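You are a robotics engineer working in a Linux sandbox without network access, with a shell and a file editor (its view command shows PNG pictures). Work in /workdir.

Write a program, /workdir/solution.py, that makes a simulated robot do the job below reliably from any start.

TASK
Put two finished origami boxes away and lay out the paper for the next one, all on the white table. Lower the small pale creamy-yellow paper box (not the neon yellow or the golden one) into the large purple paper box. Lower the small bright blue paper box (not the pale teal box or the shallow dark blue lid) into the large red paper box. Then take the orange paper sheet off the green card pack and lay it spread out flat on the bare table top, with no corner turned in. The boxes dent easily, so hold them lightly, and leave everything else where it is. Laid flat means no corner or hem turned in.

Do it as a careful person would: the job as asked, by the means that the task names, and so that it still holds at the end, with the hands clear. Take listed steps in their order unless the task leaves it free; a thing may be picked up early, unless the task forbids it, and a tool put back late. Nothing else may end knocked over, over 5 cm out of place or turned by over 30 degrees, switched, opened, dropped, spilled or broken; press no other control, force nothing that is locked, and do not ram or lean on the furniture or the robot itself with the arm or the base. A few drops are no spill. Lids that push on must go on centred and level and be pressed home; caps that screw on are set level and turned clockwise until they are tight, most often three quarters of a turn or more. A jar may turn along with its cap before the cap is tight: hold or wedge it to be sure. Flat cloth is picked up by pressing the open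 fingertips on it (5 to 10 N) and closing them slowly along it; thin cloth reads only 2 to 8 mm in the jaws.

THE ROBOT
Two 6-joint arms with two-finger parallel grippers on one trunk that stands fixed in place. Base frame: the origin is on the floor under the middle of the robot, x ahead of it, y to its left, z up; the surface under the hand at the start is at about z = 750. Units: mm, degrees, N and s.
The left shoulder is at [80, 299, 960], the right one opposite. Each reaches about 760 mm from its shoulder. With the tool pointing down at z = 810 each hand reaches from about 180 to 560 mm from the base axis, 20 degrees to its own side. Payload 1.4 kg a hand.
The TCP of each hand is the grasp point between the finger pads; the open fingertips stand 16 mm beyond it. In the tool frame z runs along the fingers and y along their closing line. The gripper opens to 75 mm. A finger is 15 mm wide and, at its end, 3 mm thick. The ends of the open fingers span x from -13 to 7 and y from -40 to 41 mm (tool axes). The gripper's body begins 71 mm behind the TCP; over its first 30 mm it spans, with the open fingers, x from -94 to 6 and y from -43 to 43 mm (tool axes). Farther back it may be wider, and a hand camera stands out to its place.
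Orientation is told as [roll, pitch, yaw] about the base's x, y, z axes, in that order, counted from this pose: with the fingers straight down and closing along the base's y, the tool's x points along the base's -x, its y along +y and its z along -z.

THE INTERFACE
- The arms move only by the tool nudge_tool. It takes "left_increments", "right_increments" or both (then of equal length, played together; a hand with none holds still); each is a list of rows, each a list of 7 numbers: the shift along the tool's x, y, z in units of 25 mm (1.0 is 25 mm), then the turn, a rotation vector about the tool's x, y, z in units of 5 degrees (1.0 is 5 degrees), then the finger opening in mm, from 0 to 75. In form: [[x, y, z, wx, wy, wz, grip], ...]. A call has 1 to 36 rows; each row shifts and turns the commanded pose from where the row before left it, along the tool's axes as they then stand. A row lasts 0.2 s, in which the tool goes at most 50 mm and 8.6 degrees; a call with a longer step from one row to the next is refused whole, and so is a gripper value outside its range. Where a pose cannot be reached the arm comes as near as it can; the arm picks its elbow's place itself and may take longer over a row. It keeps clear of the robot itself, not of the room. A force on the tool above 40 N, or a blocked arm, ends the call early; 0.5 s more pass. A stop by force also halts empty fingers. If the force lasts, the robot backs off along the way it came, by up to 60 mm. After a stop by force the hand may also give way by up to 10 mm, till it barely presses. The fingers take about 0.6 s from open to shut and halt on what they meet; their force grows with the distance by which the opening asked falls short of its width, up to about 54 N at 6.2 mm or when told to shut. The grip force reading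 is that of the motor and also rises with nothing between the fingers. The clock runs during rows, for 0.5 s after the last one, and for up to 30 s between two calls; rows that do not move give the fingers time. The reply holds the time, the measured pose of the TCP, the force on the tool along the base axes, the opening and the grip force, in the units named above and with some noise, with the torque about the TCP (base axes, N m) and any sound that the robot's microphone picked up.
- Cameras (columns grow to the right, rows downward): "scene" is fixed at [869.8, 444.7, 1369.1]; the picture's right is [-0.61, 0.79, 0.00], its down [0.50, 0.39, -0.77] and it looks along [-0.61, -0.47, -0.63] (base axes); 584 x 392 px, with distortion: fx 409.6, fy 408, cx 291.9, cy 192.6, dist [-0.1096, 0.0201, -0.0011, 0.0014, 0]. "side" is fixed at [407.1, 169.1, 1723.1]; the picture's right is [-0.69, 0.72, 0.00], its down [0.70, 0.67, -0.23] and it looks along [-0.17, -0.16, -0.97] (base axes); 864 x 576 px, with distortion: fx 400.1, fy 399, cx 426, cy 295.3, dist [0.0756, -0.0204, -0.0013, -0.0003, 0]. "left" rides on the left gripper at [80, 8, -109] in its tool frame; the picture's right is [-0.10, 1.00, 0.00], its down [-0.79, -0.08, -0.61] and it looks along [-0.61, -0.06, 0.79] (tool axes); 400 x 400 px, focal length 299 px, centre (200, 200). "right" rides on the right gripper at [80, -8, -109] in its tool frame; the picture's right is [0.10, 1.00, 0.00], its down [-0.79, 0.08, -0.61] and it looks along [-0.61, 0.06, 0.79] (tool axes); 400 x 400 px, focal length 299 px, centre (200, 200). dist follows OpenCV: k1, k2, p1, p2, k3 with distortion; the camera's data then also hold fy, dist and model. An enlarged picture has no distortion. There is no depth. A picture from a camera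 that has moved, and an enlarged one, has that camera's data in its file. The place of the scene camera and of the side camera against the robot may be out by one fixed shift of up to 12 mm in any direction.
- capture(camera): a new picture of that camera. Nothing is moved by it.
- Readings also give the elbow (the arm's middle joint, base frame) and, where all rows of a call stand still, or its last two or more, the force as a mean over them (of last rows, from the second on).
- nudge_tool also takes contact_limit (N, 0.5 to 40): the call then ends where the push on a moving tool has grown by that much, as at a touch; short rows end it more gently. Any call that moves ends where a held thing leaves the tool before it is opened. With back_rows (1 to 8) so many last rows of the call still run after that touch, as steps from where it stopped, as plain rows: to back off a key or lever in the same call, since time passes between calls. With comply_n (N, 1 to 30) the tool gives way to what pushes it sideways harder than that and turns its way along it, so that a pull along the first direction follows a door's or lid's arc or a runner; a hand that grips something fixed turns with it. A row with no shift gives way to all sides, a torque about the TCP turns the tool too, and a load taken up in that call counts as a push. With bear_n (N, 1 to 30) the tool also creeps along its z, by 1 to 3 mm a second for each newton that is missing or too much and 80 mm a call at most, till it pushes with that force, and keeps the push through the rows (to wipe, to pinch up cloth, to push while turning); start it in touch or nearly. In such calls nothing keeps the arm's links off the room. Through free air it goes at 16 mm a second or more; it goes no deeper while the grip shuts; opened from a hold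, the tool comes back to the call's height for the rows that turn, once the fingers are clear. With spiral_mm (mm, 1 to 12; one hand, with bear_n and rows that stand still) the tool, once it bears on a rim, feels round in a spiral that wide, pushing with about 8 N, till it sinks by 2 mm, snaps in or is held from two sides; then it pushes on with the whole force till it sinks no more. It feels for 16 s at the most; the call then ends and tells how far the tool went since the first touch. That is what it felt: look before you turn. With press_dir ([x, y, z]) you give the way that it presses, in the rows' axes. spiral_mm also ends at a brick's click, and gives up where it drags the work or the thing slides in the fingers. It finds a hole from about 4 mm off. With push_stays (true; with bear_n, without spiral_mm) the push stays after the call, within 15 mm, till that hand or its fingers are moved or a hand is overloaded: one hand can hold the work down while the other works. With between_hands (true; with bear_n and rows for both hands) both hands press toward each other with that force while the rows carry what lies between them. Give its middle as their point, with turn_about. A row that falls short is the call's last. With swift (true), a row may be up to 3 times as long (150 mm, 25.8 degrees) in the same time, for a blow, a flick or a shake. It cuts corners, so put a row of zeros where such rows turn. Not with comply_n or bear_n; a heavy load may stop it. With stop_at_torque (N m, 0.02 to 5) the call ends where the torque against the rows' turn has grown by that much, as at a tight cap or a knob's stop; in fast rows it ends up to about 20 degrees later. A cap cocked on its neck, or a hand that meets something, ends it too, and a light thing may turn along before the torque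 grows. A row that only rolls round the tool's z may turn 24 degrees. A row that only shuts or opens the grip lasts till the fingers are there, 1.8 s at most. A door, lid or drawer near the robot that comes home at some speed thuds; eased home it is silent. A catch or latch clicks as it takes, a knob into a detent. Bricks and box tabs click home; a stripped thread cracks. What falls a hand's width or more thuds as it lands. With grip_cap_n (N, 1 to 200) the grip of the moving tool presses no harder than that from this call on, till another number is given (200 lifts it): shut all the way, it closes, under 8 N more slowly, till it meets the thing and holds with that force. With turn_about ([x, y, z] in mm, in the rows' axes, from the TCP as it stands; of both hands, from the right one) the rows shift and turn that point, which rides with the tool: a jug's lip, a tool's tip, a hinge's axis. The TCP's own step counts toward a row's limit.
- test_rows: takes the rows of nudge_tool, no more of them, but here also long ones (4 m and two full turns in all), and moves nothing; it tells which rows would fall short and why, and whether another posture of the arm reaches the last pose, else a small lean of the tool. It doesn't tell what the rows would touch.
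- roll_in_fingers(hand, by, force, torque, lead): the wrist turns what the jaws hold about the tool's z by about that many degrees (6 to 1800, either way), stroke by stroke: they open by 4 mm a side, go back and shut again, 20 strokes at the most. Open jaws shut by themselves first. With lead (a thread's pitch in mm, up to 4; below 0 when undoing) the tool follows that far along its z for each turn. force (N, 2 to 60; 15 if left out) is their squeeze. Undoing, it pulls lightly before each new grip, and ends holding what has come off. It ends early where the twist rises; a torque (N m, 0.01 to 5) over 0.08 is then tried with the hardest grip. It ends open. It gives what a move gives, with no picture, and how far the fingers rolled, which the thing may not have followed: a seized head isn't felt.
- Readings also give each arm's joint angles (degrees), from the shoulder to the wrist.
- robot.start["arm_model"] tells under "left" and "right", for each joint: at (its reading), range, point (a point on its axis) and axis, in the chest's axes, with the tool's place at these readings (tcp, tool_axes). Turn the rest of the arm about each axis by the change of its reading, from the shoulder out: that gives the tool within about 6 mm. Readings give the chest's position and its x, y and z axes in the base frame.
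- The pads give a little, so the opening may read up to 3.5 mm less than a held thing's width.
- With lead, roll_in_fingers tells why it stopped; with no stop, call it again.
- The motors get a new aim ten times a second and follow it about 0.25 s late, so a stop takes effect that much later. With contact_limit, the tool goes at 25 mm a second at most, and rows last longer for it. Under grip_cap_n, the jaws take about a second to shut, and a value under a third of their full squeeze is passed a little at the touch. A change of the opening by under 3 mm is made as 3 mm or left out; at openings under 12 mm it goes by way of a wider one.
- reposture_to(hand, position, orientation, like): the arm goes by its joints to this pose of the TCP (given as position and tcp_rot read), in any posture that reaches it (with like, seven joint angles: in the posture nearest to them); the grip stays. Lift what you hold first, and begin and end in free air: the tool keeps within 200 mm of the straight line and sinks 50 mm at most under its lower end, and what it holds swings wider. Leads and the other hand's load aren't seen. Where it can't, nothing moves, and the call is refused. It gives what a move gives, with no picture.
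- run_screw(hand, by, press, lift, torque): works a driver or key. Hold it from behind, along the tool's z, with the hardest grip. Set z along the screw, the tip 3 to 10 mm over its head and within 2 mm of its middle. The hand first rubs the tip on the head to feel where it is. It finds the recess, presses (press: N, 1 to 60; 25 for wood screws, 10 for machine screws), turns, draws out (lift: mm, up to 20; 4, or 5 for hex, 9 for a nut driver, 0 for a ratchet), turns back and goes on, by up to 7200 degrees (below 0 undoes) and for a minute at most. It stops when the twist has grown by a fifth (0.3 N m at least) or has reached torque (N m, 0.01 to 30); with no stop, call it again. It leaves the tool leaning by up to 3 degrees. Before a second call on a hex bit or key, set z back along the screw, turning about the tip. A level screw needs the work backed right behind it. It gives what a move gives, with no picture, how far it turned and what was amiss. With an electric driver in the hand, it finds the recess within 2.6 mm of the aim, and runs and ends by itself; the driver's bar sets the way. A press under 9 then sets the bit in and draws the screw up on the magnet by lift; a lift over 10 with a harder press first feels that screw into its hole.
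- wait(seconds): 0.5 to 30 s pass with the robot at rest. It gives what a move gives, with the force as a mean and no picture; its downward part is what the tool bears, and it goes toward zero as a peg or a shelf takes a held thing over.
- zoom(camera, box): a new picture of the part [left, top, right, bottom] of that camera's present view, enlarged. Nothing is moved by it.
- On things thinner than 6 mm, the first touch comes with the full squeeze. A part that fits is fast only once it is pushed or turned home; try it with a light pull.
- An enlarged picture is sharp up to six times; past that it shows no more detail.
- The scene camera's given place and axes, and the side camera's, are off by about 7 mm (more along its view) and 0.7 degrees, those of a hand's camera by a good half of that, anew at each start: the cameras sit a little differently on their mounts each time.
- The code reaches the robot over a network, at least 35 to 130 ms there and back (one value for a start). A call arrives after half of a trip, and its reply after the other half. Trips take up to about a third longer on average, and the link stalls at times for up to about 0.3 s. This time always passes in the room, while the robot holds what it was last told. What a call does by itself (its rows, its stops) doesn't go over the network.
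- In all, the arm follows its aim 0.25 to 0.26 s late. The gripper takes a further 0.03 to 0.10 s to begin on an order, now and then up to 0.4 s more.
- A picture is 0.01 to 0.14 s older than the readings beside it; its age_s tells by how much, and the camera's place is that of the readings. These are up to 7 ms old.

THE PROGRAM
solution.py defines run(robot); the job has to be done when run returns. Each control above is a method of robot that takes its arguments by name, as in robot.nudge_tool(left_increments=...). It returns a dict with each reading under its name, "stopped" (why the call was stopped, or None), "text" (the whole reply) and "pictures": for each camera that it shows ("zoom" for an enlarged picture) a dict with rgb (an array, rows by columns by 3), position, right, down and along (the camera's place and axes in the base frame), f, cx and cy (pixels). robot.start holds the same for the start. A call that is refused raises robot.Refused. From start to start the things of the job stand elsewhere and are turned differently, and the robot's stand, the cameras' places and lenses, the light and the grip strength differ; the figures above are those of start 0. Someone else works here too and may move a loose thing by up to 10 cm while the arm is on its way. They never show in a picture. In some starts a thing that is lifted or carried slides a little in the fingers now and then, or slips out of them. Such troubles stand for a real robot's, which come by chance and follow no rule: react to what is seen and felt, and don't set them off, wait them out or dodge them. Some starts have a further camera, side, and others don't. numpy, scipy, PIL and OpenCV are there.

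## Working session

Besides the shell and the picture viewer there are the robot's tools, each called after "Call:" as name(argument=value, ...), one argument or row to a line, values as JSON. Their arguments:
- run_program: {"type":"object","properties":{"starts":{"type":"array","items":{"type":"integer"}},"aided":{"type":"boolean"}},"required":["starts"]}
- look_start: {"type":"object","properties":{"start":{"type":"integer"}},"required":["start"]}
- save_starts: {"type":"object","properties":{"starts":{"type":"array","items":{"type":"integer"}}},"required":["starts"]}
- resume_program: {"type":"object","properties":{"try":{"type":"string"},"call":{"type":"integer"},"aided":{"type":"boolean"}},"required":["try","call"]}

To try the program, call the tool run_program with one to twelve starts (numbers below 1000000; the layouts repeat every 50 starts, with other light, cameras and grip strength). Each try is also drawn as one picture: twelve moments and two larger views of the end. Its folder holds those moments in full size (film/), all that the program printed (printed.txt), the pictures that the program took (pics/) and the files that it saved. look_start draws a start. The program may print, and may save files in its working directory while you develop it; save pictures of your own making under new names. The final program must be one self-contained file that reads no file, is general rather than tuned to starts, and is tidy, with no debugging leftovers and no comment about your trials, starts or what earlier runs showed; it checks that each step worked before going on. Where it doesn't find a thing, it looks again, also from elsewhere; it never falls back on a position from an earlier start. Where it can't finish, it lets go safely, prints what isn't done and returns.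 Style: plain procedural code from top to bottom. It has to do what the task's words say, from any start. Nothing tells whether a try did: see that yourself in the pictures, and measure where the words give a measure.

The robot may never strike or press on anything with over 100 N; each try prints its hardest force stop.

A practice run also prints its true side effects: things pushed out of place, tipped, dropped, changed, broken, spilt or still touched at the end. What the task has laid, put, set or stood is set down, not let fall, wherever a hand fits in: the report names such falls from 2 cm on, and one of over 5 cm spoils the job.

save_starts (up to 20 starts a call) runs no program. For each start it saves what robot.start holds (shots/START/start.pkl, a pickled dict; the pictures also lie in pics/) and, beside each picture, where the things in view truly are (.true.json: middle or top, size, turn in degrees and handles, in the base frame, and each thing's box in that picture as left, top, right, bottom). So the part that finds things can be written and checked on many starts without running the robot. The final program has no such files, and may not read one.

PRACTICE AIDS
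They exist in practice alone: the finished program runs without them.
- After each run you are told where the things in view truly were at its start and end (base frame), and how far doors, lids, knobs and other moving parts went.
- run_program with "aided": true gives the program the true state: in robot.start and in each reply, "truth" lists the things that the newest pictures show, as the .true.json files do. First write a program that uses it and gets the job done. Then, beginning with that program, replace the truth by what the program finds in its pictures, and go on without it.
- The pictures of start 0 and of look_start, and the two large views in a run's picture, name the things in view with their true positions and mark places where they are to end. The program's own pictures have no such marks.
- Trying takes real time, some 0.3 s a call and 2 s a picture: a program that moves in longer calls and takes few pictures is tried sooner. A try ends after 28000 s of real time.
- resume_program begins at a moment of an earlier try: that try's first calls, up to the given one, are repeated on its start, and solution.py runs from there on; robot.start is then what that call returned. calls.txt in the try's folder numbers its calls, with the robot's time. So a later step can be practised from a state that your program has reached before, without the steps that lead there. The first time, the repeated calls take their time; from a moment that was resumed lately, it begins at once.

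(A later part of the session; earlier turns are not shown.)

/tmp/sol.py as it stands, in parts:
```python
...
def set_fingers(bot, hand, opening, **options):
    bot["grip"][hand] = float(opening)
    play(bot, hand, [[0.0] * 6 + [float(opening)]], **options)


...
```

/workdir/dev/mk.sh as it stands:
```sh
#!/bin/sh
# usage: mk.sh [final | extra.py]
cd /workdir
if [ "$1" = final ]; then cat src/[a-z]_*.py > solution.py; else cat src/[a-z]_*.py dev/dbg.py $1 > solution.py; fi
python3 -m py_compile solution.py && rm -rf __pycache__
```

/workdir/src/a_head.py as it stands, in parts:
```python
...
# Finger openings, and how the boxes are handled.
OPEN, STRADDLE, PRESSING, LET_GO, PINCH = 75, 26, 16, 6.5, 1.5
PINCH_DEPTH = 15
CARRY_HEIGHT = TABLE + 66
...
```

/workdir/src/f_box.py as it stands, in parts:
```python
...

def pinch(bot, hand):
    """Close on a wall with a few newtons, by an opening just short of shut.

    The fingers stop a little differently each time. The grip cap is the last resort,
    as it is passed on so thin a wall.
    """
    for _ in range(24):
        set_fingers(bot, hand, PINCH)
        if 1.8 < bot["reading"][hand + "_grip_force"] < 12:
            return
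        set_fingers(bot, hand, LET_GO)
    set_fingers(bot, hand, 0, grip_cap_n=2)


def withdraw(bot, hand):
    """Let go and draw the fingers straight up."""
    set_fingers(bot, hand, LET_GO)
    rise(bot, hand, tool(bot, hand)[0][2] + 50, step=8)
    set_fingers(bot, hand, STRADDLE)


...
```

```bash
cd /workdir && cp solution.py dev/final_v1.py && cat > solution.py <<'E'
def run(robot):
    def grip(g, n=1, **k):
        r = robot.nudge_tool(right_increments=[[0.0] * 6 + [float(g)]] * n, **k)
        return r["right_grip_width"], r["right_grip_force"]
    for target in (3.4, 3.0, 2.7, 2.4, 2.1, 1.8, 1.5):
        out = []
        for _ in range(10):
            out.append("%.1f/%.1f" % grip(target))
            grip(6.5 if target < 3.1 else 7)
        print(target, " ".join(out))
    for target in (2.4, 1.5):
        out = []
        for _ in range(10):
            out.append("%.1f/%.1f" % grip(target, grip_cap_n=4))
            grip(6.5)
        print("cap 4", target, " ".join(out))
E
sed -n 72,79p runs/038_start2003/calls.txt
```

```text
72 90.9 s capture
73 92.5 s nudge_tool
74 93.5 s nudge_tool
75 93.6 s capture
76 94.8 s nudge_tool
77 95.8 s nudge_tool
78 96.7 s nudge_tool
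79 99.7 s nudge_tool
```

Call:
resume_program(
  try="038_start2003",
  call=75,
)

```text
start 2003: the program ran to its end; ended at 306 s after 180 calls; force stops 0; side effects: none; picture: runs/042_start2003/film.png
truly, at the start (base frame, mm): pale yellow paper box middle [589.0, -262.0, 788.0], turned -110.0 degrees; purple large paper box middle [479.0, -173.0, 768.0], turned -62.0 degrees; blue paper box middle [565.0, -235.0, 763.0], turned -109.0 degrees; red large paper box middle [351.0, 12.0, 768.0], turned 136.0 degrees; orange paper sheet middle [198.0, -311.0, 763.0], its own corners [[191.0, -205.0, 763.0], [92.0, -319.0, 763.0], [205.0, -417.0, 763.0], [304.0, -304.0, 763.0]], 100% lying open; white craft table top [346.0, -346.0, 750.0], turned -135.0 degrees; pale green paper sheet middle [403.0, -403.0, 751.0], its own corners [[407.0, -297.0, 752.0], [297.0, -398.0, 754.0], [398.0, -509.0, 750.0], [509.0, -407.0, 750.0]], 100% lying open; sealed card pack middle [198.0, -311.0, 756.0], turned -135.0 degrees; pale teal paper box middle [546.0, -459.0, 788.0], turned -93.0 degrees; green paper box middle [514.0, -489.0, 763.0], turned -166.0 degrees; golden yellow paper box middle [440.0, -557.0, 763.0], turned -180.0 degrees; hot pink paper box middle [571.0, -416.0, 763.0], turned -152.0 degrees; neon yellow paper box middle [606.0, -307.0, 763.0], turned -107.0 degrees; bone folder middle [194.0, -626.0, 753.0], turned -51.0 degrees; coat button middle [629.0, -120.0, 752.0], turned -106.0 degrees; coat button middle [654.0, -60.0, 752.0], turned -69.0 degrees
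truly, at the end (base frame, mm): pale yellow paper box middle [481.0, -174.0, 764.0], turned -62.0 degrees; purple large paper box middle [480.0, -176.0, 768.0], turned -61.0 degrees; blue paper box middle [573.0, -234.0, 763.0], turned -107.0 degrees; red large paper box middle [351.0, 12.0, 768.0], turned 136.0 degrees; orange paper sheet middle [198.0, -311.0, 763.0], its own corners [[191.0, -205.0, 763.0], [92.0, -319.0, 763.0], [205.0, -417.0, 763.0], [304.0, -304.0, 763.0]], 100% lying open; white craft table top [346.0, -346.0, 750.0], turned -135.0 degrees; neon yellow paper box middle [608.0, -307.0, 763.0], turned -109.0 degrees; coat button middle [686.0, -177.0, 752.0], turned -48.0 degrees; coat button middle [629.0, -120.0, 752.0], turned -106.0 degrees; hot pink paper box middle [571.0, -416.0, 763.0], turned -152.0 degrees; coat button middle [693.0, -113.0, 752.0], turned -122.0 degrees; pale teal paper box middle [546.0, -459.0, 788.0], turned -93.0 degrees; paper tape roll middle [764.0, -226.0, 757.0], turned -115.0 degrees; pale green paper sheet middle [403.0, -403.0, 751.0], its own corners [[407.0, -297.0, 752.0], [297.0, -398.0, 754.0], [398.0, -509.0, 750.0], [509.0, -407.0, 750.0]], 100% lying open; coat button middle [654.0, -60.0, 752.0], turned -69.0 degrees; green paper box middle [514.0, -489.0, 763.0], turned -166.0 degrees
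3.4 3.8/0.0 3.5/0.6 3.2/2.5 3.5/1.3 3.5/1.3 3.5/1.2 3.2/2.7 3.8/0.0 3.2/1.8 3.2/3.2
3.0 3.5/0.7 3.5/2.2 3.5/2.5 3.2/4.0 11.8/0.1 3.2/6.2 3.2/4.0 3.2/6.2 3.2/5.7 3.5/2.0
2.7 2.9/4.1 2.9/4.3 2.9/6.7 2.9/6.8 2.9/2.9 3.2/2.7 2.2/58.9 2.9/4.4 2.9/4.2 2.6/5.4
2.4 2.9/3.3 2.2/4.7 2.6/5.3 2.6/5.9 2.6/4.1 2.6/5.8 2.9/4.0 2.6/5.3 2.6/6.5 2.6/6.0
2.1 2.6/6.6 2.6/6.0 2.6/6.0 2.6/6.6 2.6/6.7 2.6/5.7 2.6/5.2 2.6/3.5 2.6/6.3 2.6/6.9
1.8 2.6/6.3 2.6/4.9 2.6/5.9 2.2/7.3 2.6/5.9 2.2/7.4 2.6/6.1 2.2/6.4 2.6/6.4 2.6/6.4
1.5 2.6/6.2 1.6/60.4 1.6/60.1 2.2/7.0 2.2/9.3 1.6/60.0 2.2/6.5 2.2/9.9 1.6/60.0 1.6/60.4
cap 4 2.4 2.6/3.3 3.2/0.5 2.6/5.0 2.6/3.4 2.6/4.0 2.6/4.5 2.9/1.8 3.5/0.1 2.6/1.6 2.6/4.9
cap 4 1.5 1.9/24.9 1.9/37.9 1.6/59.8 1.3/60.2 1.9/25.4 2.2/6.4 1.9/27.2 2.2/5.4 1.3/60.0 1.9/25.1
```

```bash
cd /workdir && for d in runs/00[1-9]_* runs/01[0-3]_*; do echo "## $d $(grep -c . $d/printed.txt)"; done; grep -l "shut 200" runs/*/printed.txt; for f in $(grep -l "shut 200" runs/*/printed.txt); do cut -c1-230 $f | head -50; done
```

```text
## runs/004_start11 
## runs/005_start0 163
## runs/006_start0 71
## runs/007_start0 40
## runs/008_start0 27
## runs/009_start0 71
## runs/010_start0 49
## runs/011_start0 44
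## runs/012_start3 5
## runs/013_start1 2
runs/008_start0/printed.txt
above t 3.4 p [591.7, 227.4, 865.1] err [-1.7  0.4  4.9] rerr [-0.2 -0.2 -0. ] F [-9.6, 1.8, -0.2] g 75.0 0.1 q [9.5, 53.4, 0.0, 53.6, 51.8, 103.7, 32.0]  
down t 5.5 p [595.3, 226.6, 808.4] err [ 1.9 -0.4  8.2] rerr [-0.3 -0.8 -0.1] F [-0.3, 0.1, 2.3] g 75.0 0.0 q [9.6, 56.5, 0.0, 61.0, 40.8, 103.7, 32.0]  
 t 6.5 p [593.0, 226.8, 798.0] err [ 1.5 -0.6  5.9] rerr [-0.3 -0.6 -0.1] F [7.5, -1.1, -0.3] g 75.0 0.1 q [9.6, 56.8, 0.0, 62.8, 38.8, 103.7, 32.0]  
 t 7.2 p [592.5, 227.2, 797.5] err [ 0.6 -0.4  3.2] rerr [-0.3 -0.5 -0. ] F [-1.0, -0.1, 1.1] g 75.0 0.0 q [9.6, 56.8, 0.0, 62.9, 38.8, 103.7, 32.0]  
   TRUE pale yellow paper box [602.0, 231.0, 788.0] -65.0 0 [775.0, 801.0]    
shut 2 t 9.4 p [591.7, 228.0, 797.1] err [-0.2  0.4  2.8] rerr [-0.  -0.1  0.1] F [-2.05, 0.51, 0.4] g 51.8 4.0 q [9.6, 57.0, 0.0, 62.6, 39.4, 103.9, 32.0]  
hold t 10.5 p [591.6, 228.0, 797.0] err [-0.3  0.4  2.7] rerr [-0.  -0.1  0.1] F [-1.14, 0.48, 0.65] g 51.8 4.4 q [9.6, 57.0, 0.0, 62.6, 39.4, 103.9, 32.0]  
   TRUE pale yellow paper box [601.0, 234.0, 789.0] -65.0 0 [776.0, 802.0]    
open t 11.5 p [591.7, 228.0, 796.2] err [-0.2  0.4  1.9] rerr [ 0.  -0.2  0.1] F [0.95, -0.12, 0.33] g 69.7 0.1 q [9.6, 57.0, 0.0, 62.7, 39.1, 103.9, 32.0]  
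shut 4 t 13.5 p [592.0, 228.0, 795.5] err [0.1 0.4 1.2] rerr [-0.  -0.3  0.1] F [1.29, 0.0, 0.65] g 51.8 4.4 q [9.5, 57.0, 0.0, 62.9, 38.8, 103.9, 32.0]  
hold t 14.6 p [592.0, 228.0, 795.5] err [0.1 0.4 1.2] rerr [-0.  -0.3  0.1] F [3.0, -0.52, 0.98] g 51.8 4.7 q [9.5, 57.0, 0.0, 62.9, 38.8, 103.9, 32.0]  
   TRUE pale yellow paper box [601.0, 234.0, 788.0] -64.0 0 [775.0, 801.0]    
open t 15.6 p [591.0, 228.7, 794.9] err [-0.9  1.1  0.6] rerr [-0.1 -0.2  0.1] F [-0.72, 0.09, 0.44] g 69.7 0.1 q [9.5, 57.0, 0.0, 62.9, 38.9, 103.8, 32.1]  
shut 8 t 17.6 p [591.1, 228.8, 795.2] err [-0.8  1.2  0.9] rerr [-0.1 -0.2  0.1] F [0.88, 0.06, 0.45] g 49.6 9.9 q [9.4, 57.0, 0.0, 62.9, 38.9, 103.8, 32.0]  
hold t 18.7 p [590.9, 228.2, 795.1] err [-1.   0.6  0.8] rerr [-0.1 -0.2  0.1] F [0.35, 0.04, 0.27] g 48.7 5.8 q [9.5, 57.0, 0.0, 62.9, 38.9, 103.8, 32.1]  
   TRUE pale yellow paper box [601.0, 234.0, 788.0] -64.0 0 [776.0, 801.0]    
open t 19.7 p [591.1, 227.9, 795.1] err [-0.8  0.3  0.8] rerr [-0.1 -0.2  0. ] F [-0.01, 0.35, 0.34] g 69.7 0.0 q [9.6, 57.0, 0.0, 63.0, 38.9, 103.8, 32.1]  
shut 15 t 21.9 p [591.1, 227.7, 795.1] err [-0.8  0.1  0.8] rerr [-0.1 -0.2  0. ] F [0.7, -0.06, 0.23] g 46.2 7.5 q [9.6, 57.0, 0.0, 63.0, 38.9, 103.8, 32.1]  {'heard': 'crack'}
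hold t 23.0 p [591.2, 229.0, 795.2] err [-0.7  1.4  0.9] rerr [-0.1 -0.2  0.1] F [1.0, -0.21, 0.11] g 41.7 12.2 q [9.4, 57.0, 0.0, 63.0, 38.9, 103.8, 32.0]  
   TRUE pale yellow paper box [601.0, 234.0, 788.0] -64.0 0 [775.0, 801.0]    
open t 24.0 p [591.0, 227.7, 795.4] err [-0.9  0.1  1.1] rerr [-0.1 -0.2  0. ] F [-0.33, 0.53, 0.27] g 70.3 0.1 q [9.6, 57.0, 0.0, 63.0, 38.9, 103.8, 32.1]  
shut 200 t 25.9 p [592.0, 228.6, 796.8] err [0.1 1.  2.5] rerr [-0.2 -0.2  0.2] F [-1.46, 0.35, 0.42] g 24.4 54.1 q [9.4, 56.9, 0.0, 62.7, 39.1, 103.7, 32.1]  
hold t 27.0 p [592.0, 228.1, 797.0] err [0.1 0.5 2.7] rerr [-0.2 -0.3  0.1] F [-3.24, 0.7, 0.52] g 24.4 53.9 q [9.5, 56.9, 0.0, 62.7, 39.1, 103.7, 32.1]  
   TRUE pale yellow paper box [603.0, 234.0, 790.0] -64.0 2 [776.0, 803.0]    
open t 28.0 p [592.2, 228.1, 796.6] err [0.3 0.5 2.3] rerr [-0.1 -0.4  0.1] F [-2.59, 0.47, 0.47] g 70.3 0.1 q [9.5, 56.9, 0.0, 62.8, 38.9, 103.8, 32.1]  
up t 30.3 p [588.4, 227.7, 853.6] err [ -3.5   0.1 -10.7] rerr [ 0.1  1.3 -0. ] F [-9.4, 2.1, -3.1] g 70.3 0.0 q [9.6, 54.7, 0.0, 53.6, 52.0, 103.8, 32.1]  
   TRUE pale yellow paper box [603.0, 234.0, 788.0] -64.0 1 [775.0, 801.0]    grep: runs/004_start11/printed.txt: No such file or directory
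```

```bash
cd /workdir && python3 - <<'E'
import re
p='/workdir/src/a_head.py'; s=open(p).read()
s=s.replace('''OPEN, STRADDLE, PRESSING, LET_GO, PINCH = 75, 26, 16, 6.5, 1.5
''','''OPEN, STRADDLE, PRESSING, LET_GO = 75, 26, 16, 6.5
PINCHES = [2.3, 2.0, 1.8, 1.8] + 24 * [1.5]
''')
open(p,'w').write(s)
p='/workdir/src/f_box.py'; s=open(p).read()
old=s[s.index('def pinch(bot, hand):'):s.index('def withdraw(')]
new='''def pinch(bot, hand):
    """Close on a wall by ever smaller openings, until it is held with a few newtons.

    Walls differ in thickness and the fingers do not stop exactly. The grip cap is the last
    resort, as it is passed on so thin a thing.
    """
    for opening in PINCHES:
        set_fingers(bot, hand, opening)
        if 1.8 < bot["reading"][hand + "_grip_force"] < 12:
            return
        set_fingers(bot, hand, LET_GO)
    set_fingers(bot, hand, 0, grip_cap_n=2)


'''
open(p,'w').write(s.replace(old,new))
E
grep -n "PINCH\b" src/*.py dev/dbg.py dev/e1[234].py; sh dev/mk.sh && cat > dev/pin.py <<'E'
import glob,re,sys
for f in sorted(glob.glob('/workdir/runs/%s*/dbg.txt'%sys.argv[1])):
    cur=[];plan=''
    for l in open(f):
        if 'PLAN' in l: plan=' '.join(re.search(r'PLAN (.*?) cost',l).group(1).replace('pale yellow','py').split()) if 'cost' in l else ''
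        m=re.search(r'fingers (\S+) (\S+) (\S+)',l)
        if m and float(m.group(1))<3: cur.append('%s:%s/%s'%m.groups())
        m=re.search(r'hold #.* F (\S+)',l)
        if m: cur.append('F'+m.group(1))
        if 'LOWER' in l or 'LIFT FAILED' in l: print(f.split('/')[3][4:],plan,'|',' '.join(cur),l.split('] ')[1].strip()); cur=[]
E
```

```text
(no output)
```

Call:
run_program(
  starts=[2103,2105,2111,2113,2109,2107,2037,2038,2039,2135],
)

```text
start 2103: the program ran to its end; ended at 314 s after 176 calls; force stops 0; side effects: none; picture: runs/043_start2103/film.png
truly, at the start (base frame, mm): pale yellow paper box middle [589.0, -262.0, 788.0], turned -110.0 degrees; purple large paper box middle [479.0, -173.0, 768.0], turned -62.0 degrees; blue paper box middle [565.0, -235.0, 763.0], turned -109.0 degrees; red large paper box middle [351.0, 12.0, 768.0], turned 136.0 degrees; orange paper sheet middle [198.0, -311.0, 763.0], its own corners [[191.0, -205.0, 763.0], [92.0, -319.0, 763.0], [205.0, -417.0, 763.0], [304.0, -304.0, 763.0]], 100% lying open; white craft table top [347.0, -346.0, 750.0], turned -135.0 degrees; sealed card pack middle [198.0, -311.0, 756.0], turned -135.0 degrees; pale green paper sheet middle [403.0, -403.0, 751.0], its own corners [[407.0, -297.0, 752.0], [297.0, -398.0, 754.0], [398.0, -509.0, 750.0], [509.0, -407.0, 750.0]], 100% lying open; pale teal paper box middle [546.0, -458.0, 788.0], turned -93.0 degrees; green paper box middle [514.0, -488.0, 763.0], turned -166.0 degrees; golden yellow paper box middle [441.0, -557.0, 763.0], turned -180.0 degrees; hot pink paper box middle [571.0, -416.0, 763.0], turned -152.0 degrees; neon yellow paper box middle [606.0, -306.0, 763.0], turned -107.0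 degrees; bone folder middle [195.0, -626.0, 753.0], turned -51.0 degrees; coat button middle [629.0, -120.0, 752.0], turned -106.0 degrees; coat button middle [654.0, -60.0, 752.0], turned -69.0 degrees
truly, at the end (base frame, mm): pale yellow paper box middle [479.0, -173.0, 764.0], turned -62.0 degrees; purple large paper box middle [478.0, -176.0, 768.0], turned -60.0 degrees; blue paper box middle [355.0, 11.0, 764.0], turned -135.0 degrees; red large paper box middle [351.0, 12.0, 768.0], turned 136.0 degrees; orange paper sheet middle [243.0, -515.0, 750.0], its own corners [[242.0, -409.0, 750.0], [137.0, -516.0, 750.0], [244.0, -621.0, 750.0], [349.0, -514.0, 750.0]], 100% lying open; white craft table top [347.0, -346.0, 750.0], turned -135.0 degrees; sealed card pack middle [198.0, -311.0, 756.0], turned -135.0 degrees; pale green paper sheet middle [403.0, -403.0, 751.0], its own corners [[407.0, -297.0, 752.0], [297.0, -398.0, 754.0], [398.0, -509.0, 750.0], [509.0, -407.0, 750.0]], 100% lying open; bone folder middle [195.0, -626.0, 753.0], turned -51.0 degrees; golden yellow paper box middle [441.0, -557.0, 763.0], turned -180.0 degrees; pale teal paper box middle [546.0, -458.0, 788.0], turned -93.0 degrees; green paper box middle [514.0, -488.0, 763.0], turned -166.0 degrees; hot pink paper box middle [571.0, -416.0, 763.0], turned -152.0 degrees; rubber stamp middle [283.0, -778.0, 789.0], turned -125.0 degrees
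truly, parts that move: ink pad lid turns from 0 (shut) to 180 (open) degrees: 180 at the start, 180 to 180 on the way, 180 at the end

start 2105: the program ran to its end; ended at 621 s after 229 calls; force stops 0; side effects: none; picture: runs/043_start2105/film.png
truly, at the start (base frame, mm): pale yellow paper box middle [624.0, -297.0, 788.0], turned -110.0 degrees; purple large paper box middle [660.0, 17.0, 768.0], turned -11.0 degrees; blue paper box middle [600.0, -271.0, 763.0], turned -109.0 degrees; red large paper box middle [455.0, -37.0, 768.0], turned -178.0 degrees; orange paper sheet middle [233.0, -346.0, 763.0], its own corners [[226.0, -241.0, 763.0], [128.0, -354.0, 763.0], [241.0, -452.0, 763.0], [339.0, -339.0, 763.0]], 100% lying open; white craft table top [382.0, -382.0, 750.0], turned -135.0 degrees; sealed card pack middle [233.0, -346.0, 756.0], turned -135.0 degrees; pale green paper sheet middle [438.0, -438.0, 751.0], its own corners [[443.0, -332.0, 752.0], [332.0, -434.0, 754.0], [433.0, -544.0, 750.0], [544.0, -443.0, 750.0]], 100% lying open; pale teal paper box middle [582.0, -494.0, 788.0], turned -93.0 degrees; green paper box middle [549.0, -524.0, 763.0], turned -166.0 degrees; golden yellow paper box middle [476.0, -592.0, 763.0], turned -180.0 degrees; hot pink paper box middle [606.0, -452.0, 763.0], turned -152.0 degrees; neon yellow paper box middle [642.0, -342.0, 763.0], turned -107.0 degrees; bone folder middle [230.0, -661.0, 753.0], turned -51.0 degrees; coat button middle [665.0, -156.0, 752.0], turned -106.0 degrees
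truly, at the end (base frame, mm): pale yellow paper box middle [417.0, -181.0, 763.0], turned -61.0 degrees; purple large paper box middle [660.0, 17.0, 768.0], turned -11.0 degrees; blue paper box middle [453.0, -41.0, 764.0], turned -87.0 degrees; red large paper box middle [453.0, -43.0, 768.0], turned -175.0 degrees; orange paper sheet middle [289.0, -543.0, 750.0], its own corners [[282.0, -437.0, 750.0], [183.0, -550.0, 750.0], [296.0, -649.0, 750.0], [395.0, -536.0, 750.0]], 100% lying open; white craft table top [382.0, -382.0, 750.0], turned -135.0 degrees; sealed card pack middle [233.0, -347.0, 756.0], turned -135.0 degrees; pale green paper sheet middle [438.0, -438.0, 751.0], its own corners [[443.0, -332.0, 752.0], [332.0, -434.0, 754.0], [433.0, -544.0, 750.0], [544.0, -443.0, 750.0]], 100% lying open; bone folder middle [230.0, -661.0, 753.0], turned -51.0 degrees; golden yellow paper box middle [476.0, -592.0, 763.0], turned -180.0 degrees; green paper box middle [549.0, -524.0, 763.0], turned -166.0 degrees; pale teal paper box middle [582.0, -494.0, 788.0], turned -93.0 degrees
Not done: the pale yellow box is not in the purple box.

start 2111: the program ran to its end; ended at 481 s after 240 calls; force stops 0; side effects: none; picture: runs/043_start2111/film.png
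truly, at the start (base frame, mm): pale yellow paper box middle [554.0, -297.0, 788.0], turned -110.0 degrees; purple large paper box middle [395.0, -115.0, 768.0], turned 154.0 degrees; blue paper box middle [530.0, -271.0, 763.0], turned -109.0 degrees; red large paper box middle [218.0, -150.0, 768.0], turned -41.0 degrees; orange paper sheet middle [163.0, -346.0, 763.0], its own corners [[155.0, -241.0, 763.0], [57.0, -354.0, 763.0], [170.0, -452.0, 763.0], [268.0, -339.0, 763.0]], 100% lying open; white craft table top [311.0, -382.0, 750.0], turned -135.0 degrees; sealed card pack middle [163.0, -346.0, 756.0], turned -135.0 degrees; pale green paper sheet middle [367.0, -438.0, 751.0], its own corners [[372.0, -332.0, 752.0], [262.0, -434.0, 754.0], [363.0, -544.0, 750.0], [473.0, -443.0, 750.0]], 100% lying open; pale teal paper box middle [511.0, -494.0, 788.0], turned -93.0 degrees; neon yellow paper box middle [571.0, -342.0, 763.0], turned -107.0 degrees; hot pink paper box middle [536.0, -452.0, 763.0], turned -152.0 degrees; green paper box middle [478.0, -524.0, 763.0], turned -166.0 degrees; golden yellow paper box middle [405.0, -592.0, 763.0], turned -180.0 degrees; coat button middle [594.0, -156.0, 752.0], turned -106.0 degrees; coat button middle [619.0, -95.0, 752.0], turned -69.0 degrees; bone folder middle [159.0, -661.0, 753.0], turned -51.0 degrees
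truly, at the end (base frame, mm): pale yellow paper box middle [393.0, -120.0, 764.0], turned -28.0 degrees; purple large paper box middle [395.0, -115.0, 768.0], turned 154.0 degrees; blue paper box middle [210.0, -152.0, 764.0], turned 138.0 degrees; red large paper box middle [218.0, -150.0, 768.0], turned -41.0 degrees; orange paper sheet middle [217.0, -556.0, 750.0], its own corners [[206.0, -451.0, 750.0], [112.0, -567.0, 750.0], [228.0, -662.0, 750.0], [323.0, -545.0, 750.0]], 100% lying open; white craft table top [311.0, -382.0, 750.0], turned -135.0 degrees; sealed card pack middle [162.0, -347.0, 756.0], turned -135.0 degrees; pale green paper sheet middle [367.0, -438.0, 751.0], its own corners [[372.0, -332.0, 752.0], [262.0, -434.0, 754.0], [363.0, -544.0, 750.0], [473.0, -443.0, 750.0]], 100% lying open; golden yellow paper box middle [405.0, -592.0, 763.0], turned -180.0 degrees; bone folder middle [159.0, -661.0, 753.0], turned -51.0 degrees; pale teal paper box middle [511.0, -494.0, 788.0], turned -93.0 degrees; green paper box middle [478.0, -524.0, 763.0], turned -166.0 degrees; hot pink paper box middle [536.0, -452.0, 763.0], turned -152.0 degrees; neon yellow paper box middle [571.0, -342.0, 763.0], turned -107.0 degrees
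truly, parts that move: ink pad lid turns from 0 (shut) to 180 (open) degrees: 180 at the start, 180 to 180 on the way, 180 at the end

start 2113: the program ran to its end; ended at 277 s after 164 calls; force stops 0; side effects: none; picture: runs/043_start2113/film.png
truly, at the start (base frame, mm): pale yellow paper box middle [589.0, -262.0, 788.0], turned -110.0 degrees; purple large paper box middle [472.0, 44.0, 768.0], turned 179.0 degrees; blue paper box middle [565.0, -235.0, 763.0], turned -109.0 degrees; red large paper box middle [339.0, -196.0, 768.0], turned 66.0 degrees; orange paper sheet middle [198.0, -311.0, 763.0], its own corners [[191.0, -205.0, 763.0], [92.0, -319.0, 763.0], [205.0, -417.0, 763.0], [304.0, -304.0, 763.0]], 100% lying open; white craft table top [346.0, -346.0, 750.0], turned -135.0 degrees; sealed card pack middle [198.0, -311.0, 756.0], turned -135.0 degrees; pale green paper sheet middle [403.0, -403.0, 751.0], its own corners [[407.0, -297.0, 752.0], [297.0, -398.0, 754.0], [398.0, -509.0, 750.0], [509.0, -407.0, 750.0]], 100% lying open; pale teal paper box middle [546.0, -459.0, 788.0], turned -93.0 degrees; green paper box middle [514.0, -489.0, 763.0], turned -166.0 degrees; golden yellow paper box middle [440.0, -557.0, 763.0], turned -180.0 degrees; hot pink paper box middle [571.0, -416.0, 763.0], turned -152.0 degrees; neon yellow paper box middle [606.0, -307.0, 763.0], turned -107.0 degrees; bone folder middle [194.0, -626.0, 753.0], turned -51.0 degrees; coat button middle [629.0, -120.0, 752.0], turned -106.0 degrees; coat button middle [654.0, -60.0, 752.0], turned -69.0 degrees
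truly, at the end (base frame, mm): pale yellow paper box middle [470.0, 44.0, 764.0], turned -88.0 degrees; purple large paper box middle [471.0, 41.0, 768.0], turned -179.0 degrees; blue paper box middle [337.0, -200.0, 764.0], turned -115.0 degrees; red large paper box middle [335.0, -196.0, 768.0], turned 66.0 degrees; orange paper sheet middle [249.0, -510.0, 750.0], its own corners [[235.0, -404.0, 750.0], [144.0, -524.0, 750.0], [263.0, -615.0, 750.0], [354.0, -495.0, 750.0]], 100% lying open; white craft table top [346.0, -346.0, 750.0], turned -135.0 degrees; sealed card pack middle [198.0, -311.0, 756.0], turned -135.0 degrees; pale green paper sheet middle [403.0, -403.0, 751.0], its own corners [[407.0, -297.0, 752.0], [297.0, -398.0, 754.0], [398.0, -509.0, 750.0], [509.0, -407.0, 750.0]], 100% lying open; bone folder middle [194.0, -626.0, 753.0], turned -51.0 degrees; golden yellow paper box middle [440.0, -557.0, 763.0], turned -180.0 degrees; pale teal paper box middle [546.0, -459.0, 788.0], turned -93.0 degrees; green paper box middle [514.0, -489.0, 763.0], turned -166.0 degrees; hot pink paper box middle [571.0, -416.0, 763.0], turned -152.0 degrees; rubber stamp middle [283.0, -778.0, 789.0], turned -125.0 degrees
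truly, parts that move: ink pad lid turns from 0 (shut) to 180 (open) degrees: 180 at the start, 180 to 180 on the way, 180 at the end

start 2109: the program ran to its end; ended at 270 s after 150 calls; force stops 0; side effects: none; picture: runs/043_start2109/film.png
truly, at the start (base frame, mm): pale yellow paper box middle [589.0, -191.0, 788.0], turned -110.0 degrees; purple large paper box middle [500.0, 60.0, 768.0], turned -38.0 degrees; blue paper box middle [565.0, -165.0, 763.0], turned -109.0 degrees; red large paper box middle [398.0, 4.0, 768.0], turned -167.0 degrees; orange paper sheet middle [198.0, -240.0, 763.0], its own corners [[191.0, -135.0, 763.0], [92.0, -248.0, 763.0], [205.0, -346.0, 763.0], [304.0, -233.0, 763.0]], 100% lying open; white craft table top [347.0, -276.0, 750.0], turned -135.0 degrees; sealed card pack middle [198.0, -240.0, 756.0], turned -135.0 degrees; pale green paper sheet middle [403.0, -332.0, 751.0], its own corners [[407.0, -226.0, 752.0], [297.0, -328.0, 754.0], [398.0, -438.0, 750.0], [509.0, -336.0, 750.0]], 100% lying open; pale teal paper box middle [546.0, -388.0, 788.0], turned -93.0 degrees; green paper box middle [514.0, -418.0, 763.0], turned -166.0 degrees; hot pink paper box middle [571.0, -346.0, 763.0], turned -152.0 degrees; golden yellow paper box middle [440.0, -486.0, 763.0], turned -180.0 degrees; neon yellow paper box middle [606.0, -236.0, 763.0], turned -107.0 degrees; bone folder middle [195.0, -555.0, 753.0], turned -51.0 degrees; coat button middle [629.0, -49.0, 752.0], turned -106.0 degrees; coat button middle [654.0, 11.0, 752.0], turned -69.0 degrees
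truly, at the end (base frame, mm): pale yellow paper box middle [497.0, 60.0, 764.0], turned -36.0 degrees; purple large paper box middle [502.0, 56.0, 768.0], turned -35.0 degrees; blue paper box middle [398.0, -1.0, 764.0], turned -78.0 degrees; red large paper box middle [397.0, 0.0, 768.0], turned -167.0 degrees; orange paper sheet middle [270.0, -438.0, 750.0], its own corners [[263.0, -332.0, 750.0], [164.0, -444.0, 750.0], [276.0, -543.0, 750.0], [376.0, -431.0, 750.0]], 100% lying open; white craft table top [347.0, -276.0, 750.0], turned -135.0 degrees; bone folder middle [195.0, -555.0, 753.0], turned -51.0 degrees; pale green paper sheet middle [403.0, -332.0, 751.0], its own corners [[407.0, -226.0, 752.0], [297.0, -328.0, 754.0], [398.0, -438.0, 750.0], [509.0, -336.0, 750.0]], 100% lying open; golden yellow paper box middle [440.0, -486.0, 763.0], turned -180.0 degrees; sealed card pack middle [198.0, -240.0, 756.0], turned -135.0 degrees; rubber stamp middle [283.0, -707.0, 789.0], turned -125.0 degrees; green paper box middle [514.0, -418.0, 763.0], turned -166.0 degrees; pale teal paper box middle [546.0, -388.0, 788.0], turned -93.0 degrees; glue stick cap middle [382.0, -778.0, 830.0], turned -135.0 degrees; hot pink paper box middle [571.0, -346.0, 763.0], turned -152.0 degrees; dark blue paper lid middle [495.0, -665.0, 759.0], turned -123.0 degrees

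start 2107: the program ran to its end; ended at 339 s after 222 calls; force stops 0; side effects: none; picture: runs/043_start2107/film.png
truly, at the start (base frame, mm): pale yellow paper box middle [589.0, -262.0, 788.0], turned -110.0 degrees; purple large paper box middle [413.0, 59.0, 768.0], turned -118.0 degrees; blue paper box middle [565.0, -235.0, 763.0], turned -109.0 degrees; red large paper box middle [429.0, -103.0, 768.0], turned -64.0 degrees; orange paper sheet middle [198.0, -311.0, 763.0], its own corners [[191.0, -205.0, 763.0], [92.0, -319.0, 763.0], [205.0, -417.0, 763.0], [304.0, -304.0, 763.0]], 100% lying open; white craft table top [346.0, -346.0, 750.0], turned -135.0 degrees; pale green paper sheet middle [403.0, -403.0, 751.0], its own corners [[407.0, -297.0, 752.0], [297.0, -398.0, 754.0], [398.0, -509.0, 750.0], [509.0, -407.0, 750.0]], 100% lying open; sealed card pack middle [198.0, -311.0, 756.0], turned -135.0 degrees; pale teal paper box middle [546.0, -459.0, 788.0], turned -93.0 degrees; green paper box middle [514.0, -489.0, 763.0], turned -166.0 degrees; golden yellow paper box middle [440.0, -557.0, 763.0], turned -180.0 degrees; hot pink paper box middle [571.0, -416.0, 763.0], turned -152.0 degrees; neon yellow paper box middle [606.0, -307.0, 763.0], turned -107.0 degrees; bone folder middle [194.0, -626.0, 753.0], turned -51.0 degrees; coat button middle [629.0, -120.0, 752.0], turned -106.0 degrees; coat button middle [686.0, -177.0, 752.0], turned -48.0 degrees
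truly, at the end (base frame, mm): pale yellow paper box middle [411.0, 62.0, 764.0], turned -118.0 degrees; purple large paper box middle [412.0, 58.0, 768.0], turned -118.0 degrees; blue paper box middle [425.0, -103.0, 764.0], turned -155.0 degrees; red large paper box middle [427.0, -101.0, 768.0], turned -65.0 degrees; orange paper sheet middle [281.0, -528.0, 750.0], its own corners [[277.0, -422.0, 750.0], [175.0, -533.0, 750.0], [286.0, -634.0, 750.0], [387.0, -524.0, 750.0]], 100% lying open; white craft table top [346.0, -346.0, 750.0], turned -135.0 degrees; sealed card pack middle [198.0, -311.0, 756.0], turned -135.0 degrees; pale green paper sheet middle [403.0, -403.0, 751.0], its own corners [[407.0, -297.0, 752.0], [297.0, -398.0, 754.0], [398.0, -509.0, 750.0], [509.0, -407.0, 750.0]], 100% lying open; bone folder middle [194.0, -626.0, 753.0], turned -51.0 degrees; golden yellow paper box middle [440.0, -557.0, 763.0], turned -180.0 degrees; green paper box middle [514.0, -489.0, 763.0], turned -166.0 degrees; pale teal paper box middle [546.0, -459.0, 788.0], turned -93.0 degrees; hot pink paper box middle [571.0, -416.0, 763.0], turned -152.0 degrees; rubber stamp middle [283.0, -778.0, 789.0], turned -125.0 degrees

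start 2037: the program ran to its end; ended at 241 s after 158 calls; force stops 0; side effects: none; picture: runs/043_start2037/film.png
truly, at the start (base frame, mm): pale yellow paper box middle [602.0, 181.0, 788.0], turned -65.0 degrees; purple large paper box middle [253.0, 166.0, 768.0], turned 168.0 degrees; blue paper box middle [566.0, 183.0, 763.0], turned -64.0 degrees; red large paper box middle [419.0, 187.0, 768.0], turned 47.0 degrees; orange paper sheet middle [360.0, -130.0, 763.0], its own corners [[280.0, -60.0, 763.0], [290.0, -210.0, 763.0], [440.0, -200.0, 763.0], [430.0, -50.0, 763.0]], 100% lying open; white craft table top [490.0, -50.0, 750.0], turned -90.0 degrees; sealed card pack middle [360.0, -130.0, 756.0], turned -90.0 degrees; coat button middle [530.0, 310.0, 752.0], turned -61.0 degrees; coat button middle [505.0, 370.0, 752.0], turned -24.0 degrees; coat button middle [570.0, 360.0, 752.0], turned -77.0 degrees; coat button middle [610.0, 310.0, 752.0], turned -3.0 degrees; coat button middle [490.0, 450.0, 752.0], turned -19.0 degrees; coat button middle [540.0, 420.0, 752.0], turned -40.0 degrees; pale green paper sheet middle [570.0, -50.0, 751.0], its own corners [[498.0, 28.0, 752.0], [492.0, -122.0, 754.0], [641.0, -128.0, 750.0], [648.0, 22.0, 750.0]], 100% lying open; neon yellow paper box middle [646.0, 162.0, 763.0], turned -62.0 degrees; coat button middle [600.0, 415.0, 752.0], turned -56.0 degrees
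truly, at the end (base frame, mm): pale yellow paper box middle [248.0, 169.0, 764.0], turned 168.0 degrees; purple large paper box middle [253.0, 166.0, 768.0], turned 168.0 degrees; blue paper box middle [410.0, 191.0, 764.0], turned 48.0 degrees; red large paper box middle [418.0, 188.0, 768.0], turned 49.0 degrees; orange paper sheet middle [536.0, -236.0, 750.0], its own corners [[457.0, -166.0, 750.0], [466.0, -316.0, 750.0], [615.0, -307.0, 750.0], [607.0, -157.0, 750.0]], 100% lying open; white craft table top [490.0, -50.0, 750.0], turned -90.0 degrees; coat button middle [490.0, 450.0, 752.0], turned -19.0 degrees; coat button middle [505.0, 370.0, 752.0], turned -24.0 degrees; eraser middle [530.0, 510.0, 756.0], turned -70.0 degrees; coat button middle [540.0, 420.0, 752.0], turned -40.0 degrees; coat button middle [530.0, 310.0, 752.0], turned -61.0 degrees; sealed card pack middle [360.0, -130.0, 756.0], turned -90.0 degrees

start 2038: the program ran to its end; ended at 238 s after 155 calls; force stops 0; side effects: none; picture: runs/043_start2038/film.png
truly, at the start (base frame, mm): pale yellow paper box middle [602.0, 231.0, 788.0], turned -65.0 degrees; purple large paper box middle [467.0, 247.0, 768.0], turned -170.0 degrees; blue paper box middle [566.0, 233.0, 763.0], turned -64.0 degrees; red large paper box middle [364.0, 137.0, 768.0], turned -26.0 degrees; orange paper sheet middle [360.0, -80.0, 763.0], its own corners [[280.0, -10.0, 763.0], [290.0, -160.0, 763.0], [440.0, -150.0, 763.0], [430.0, 0.0, 763.0]], 100% lying open; white craft table top [490.0, 0.0, 750.0], turned -90.0 degrees; sealed card pack middle [360.0, -80.0, 756.0], turned -90.0 degrees; pale green paper sheet middle [570.0, 0.0, 751.0], its own corners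 [[498.0, 78.0, 752.0], [492.0, -72.0, 754.0], [641.0, -78.0, 750.0], [648.0, 72.0, 750.0]], 100% lying open; coat button middle [530.0, 360.0, 752.0], turned -61.0 degrees; coat button middle [505.0, 420.0, 752.0], turned -24.0 degrees; coat button middle [490.0, 500.0, 752.0], turned -19.0 degrees; coat button middle [570.0, 410.0, 752.0], turned -77.0 degrees; coat button middle [540.0, 470.0, 752.0], turned -40.0 degrees; coat button middle [610.0, 360.0, 752.0], turned -3.0 degrees
truly, at the end (base frame, mm): pale yellow paper box middle [462.0, 248.0, 764.0], turned -81.0 degrees; purple large paper box middle [465.0, 250.0, 768.0], turned -172.0 degrees; blue paper box middle [360.0, 140.0, 764.0], turned -112.0 degrees; red large paper box middle [358.0, 141.0, 768.0], turned -23.0 degrees; orange paper sheet middle [325.0, -303.0, 750.0], its own corners [[238.0, -242.0, 750.0], [264.0, -390.0, 750.0], [412.0, -363.0, 750.0], [386.0, -216.0, 750.0]], 100% lying open; white craft table top [490.0, 0.0, 750.0], turned -90.0 degrees; coat button middle [490.0, 500.0, 752.0], turned -19.0 degrees; coat button middle [505.0, 420.0, 752.0], turned -24.0 degrees; coat button middle [540.0, 470.0, 752.0], turned -40.0 degrees; coat button middle [530.0, 360.0, 752.0], turned -61.0 degrees; eraser middle [530.0, 560.0, 756.0], turned -70.0 degrees; coat button middle [570.0, 410.0, 752.0], turned -77.0 degrees

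start 2039: the program ran to its end; ended at 261 s after 158 calls; force stops 0; side effects: none; picture: runs/043_start2039/film.png
truly, at the start (base frame, mm): pale yellow paper box middle [652.0, 281.0, 788.0], turned -65.0 degrees; purple large paper box middle [437.0, 286.0, 768.0], turned -94.0 degrees; blue paper box middle [616.0, 283.0, 763.0], turned -64.0 degrees; red large paper box middle [325.0, 172.0, 768.0], turned -179.0 degrees; orange paper sheet middle [410.0, -30.0, 763.0], its own corners [[330.0, 40.0, 763.0], [340.0, -110.0, 763.0], [490.0, -100.0, 763.0], [480.0, 50.0, 763.0]], 100% lying open; white craft table top [540.0, 50.0, 750.0], turned -90.0 degrees; sealed card pack middle [410.0, -30.0, 756.0], turned -90.0 degrees; coat button middle [580.0, 410.0, 752.0], turned -61.0 degrees; coat button middle [555.0, 470.0, 752.0], turned -24.0 degrees; pale green paper sheet middle [620.0, 50.0, 751.0], its own corners [[548.0, 128.0, 752.0], [542.0, -22.0, 754.0], [691.0, -28.0, 750.0], [698.0, 122.0, 750.0]], 100% lying open; coat button middle [620.0, 460.0, 752.0], turned -77.0 degrees; coat button middle [540.0, 550.0, 752.0], turned -19.0 degrees
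truly, at the end (base frame, mm): pale yellow paper box middle [434.0, 286.0, 764.0], turned -95.0 degrees; purple large paper box middle [436.0, 288.0, 768.0], turned -95.0 degrees; blue paper box middle [320.0, 175.0, 764.0], turned -174.0 degrees; red large paper box middle [325.0, 172.0, 768.0], turned -179.0 degrees; orange paper sheet middle [352.0, -263.0, 750.0], its own corners [[274.0, -191.0, 750.0], [280.0, -341.0, 750.0], [430.0, -335.0, 750.0], [424.0, -185.0, 750.0]], 100% lying open; white craft table top [540.0, 50.0, 750.0], turned -90.0 degrees; coat button middle [555.0, 470.0, 752.0], turned -24.0 degrees; coat button middle [540.0, 550.0, 752.0], turned -19.0 degrees; coat button middle [580.0, 410.0, 752.0], turned -61.0 degrees
No arm can bring the pale yellow box to the purple one.
Not done: the pale yellow box is not in the purple box.

start 2135: the program ran to its end; ended at 292 s after 167 calls; force stops 0; side effects: none; picture: runs/043_start2135/film.png
truly, at the start (base frame, mm): pale yellow paper box middle [624.0, -226.0, 788.0], turned -110.0 degrees; purple large paper box middle [468.0, 110.0, 768.0], turned 101.0 degrees; blue paper box middle [600.0, -200.0, 763.0], turned -109.0 degrees; red large paper box middle [469.0, -64.0, 768.0], turned -136.0 degrees; orange paper sheet middle [233.0, -276.0, 763.0], its own corners [[226.0, -170.0, 763.0], [128.0, -283.0, 763.0], [241.0, -382.0, 763.0], [339.0, -268.0, 763.0]], 100% lying open; white craft table top [382.0, -311.0, 750.0], turned -135.0 degrees; sealed card pack middle [233.0, -276.0, 756.0], turned -135.0 degrees; pale green paper sheet middle [438.0, -367.0, 751.0], its own corners [[443.0, -261.0, 752.0], [332.0, -363.0, 754.0], [433.0, -473.0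, 750.0], [544.0, -372.0, 750.0]], 100% lying open; pale teal paper box middle [582.0, -423.0, 788.0], turned -93.0 degrees; green paper box middle [549.0, -453.0, 763.0], turned -166.0 degrees; golden yellow paper box middle [476.0, -521.0, 763.0], turned -180.0 degrees; hot pink paper box middle [606.0, -381.0, 763.0], turned -152.0 degrees; neon yellow paper box middle [642.0, -271.0, 763.0], turned -107.0 degrees; bone folder middle [230.0, -590.0, 753.0], turned -51.0 degrees; coat button middle [665.0, -85.0, 752.0], turned -106.0 degrees
truly, at the end (base frame, mm): pale yellow paper box middle [462.0, 102.0, 764.0], turned -75.0 degrees; purple large paper box middle [466.0, 100.0, 768.0], turned 107.0 degrees; blue paper box middle [466.0, -69.0, 764.0], turned -47.0 degrees; red large paper box middle [470.0, -68.0, 768.0], turned -134.0 degrees; orange paper sheet middle [284.0, -476.0, 750.0], its own corners [[258.0, -373.0, 750.0], [181.0, -502.0, 750.0], [310.0, -579.0, 750.0], [387.0, -450.0, 750.0]], 100% lying open; white craft table top [382.0, -311.0, 750.0], turned -135.0 degrees; bone folder middle [230.0, -590.0, 753.0], turned -51.0 degrees; sealed card pack middle [233.0, -276.0, 756.0], turned -135.0 degrees; pale green paper sheet middle [438.0, -367.0, 751.0], its own corners [[443.0, -261.0, 752.0], [332.0, -363.0, 754.0], [433.0, -473.0, 750.0], [544.0, -372.0, 750.0]], 100% lying open; golden yellow paper box middle [476.0, -521.0, 763.0], turned -180.0 degrees; rubber stamp middle [318.0, -742.0, 789.0], turned -125.0 degrees; green paper box middle [549.0, -453.0, 763.0], turned -166.0 degrees; pale teal paper box middle [582.0, -423.0, 788.0], turned -93.0 degrees
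truly, parts that move: ink pad lid turns from 0 (shut) to 180 (open) degrees: 180 at the start, 180 to 180 on the way, 180 at the end
```

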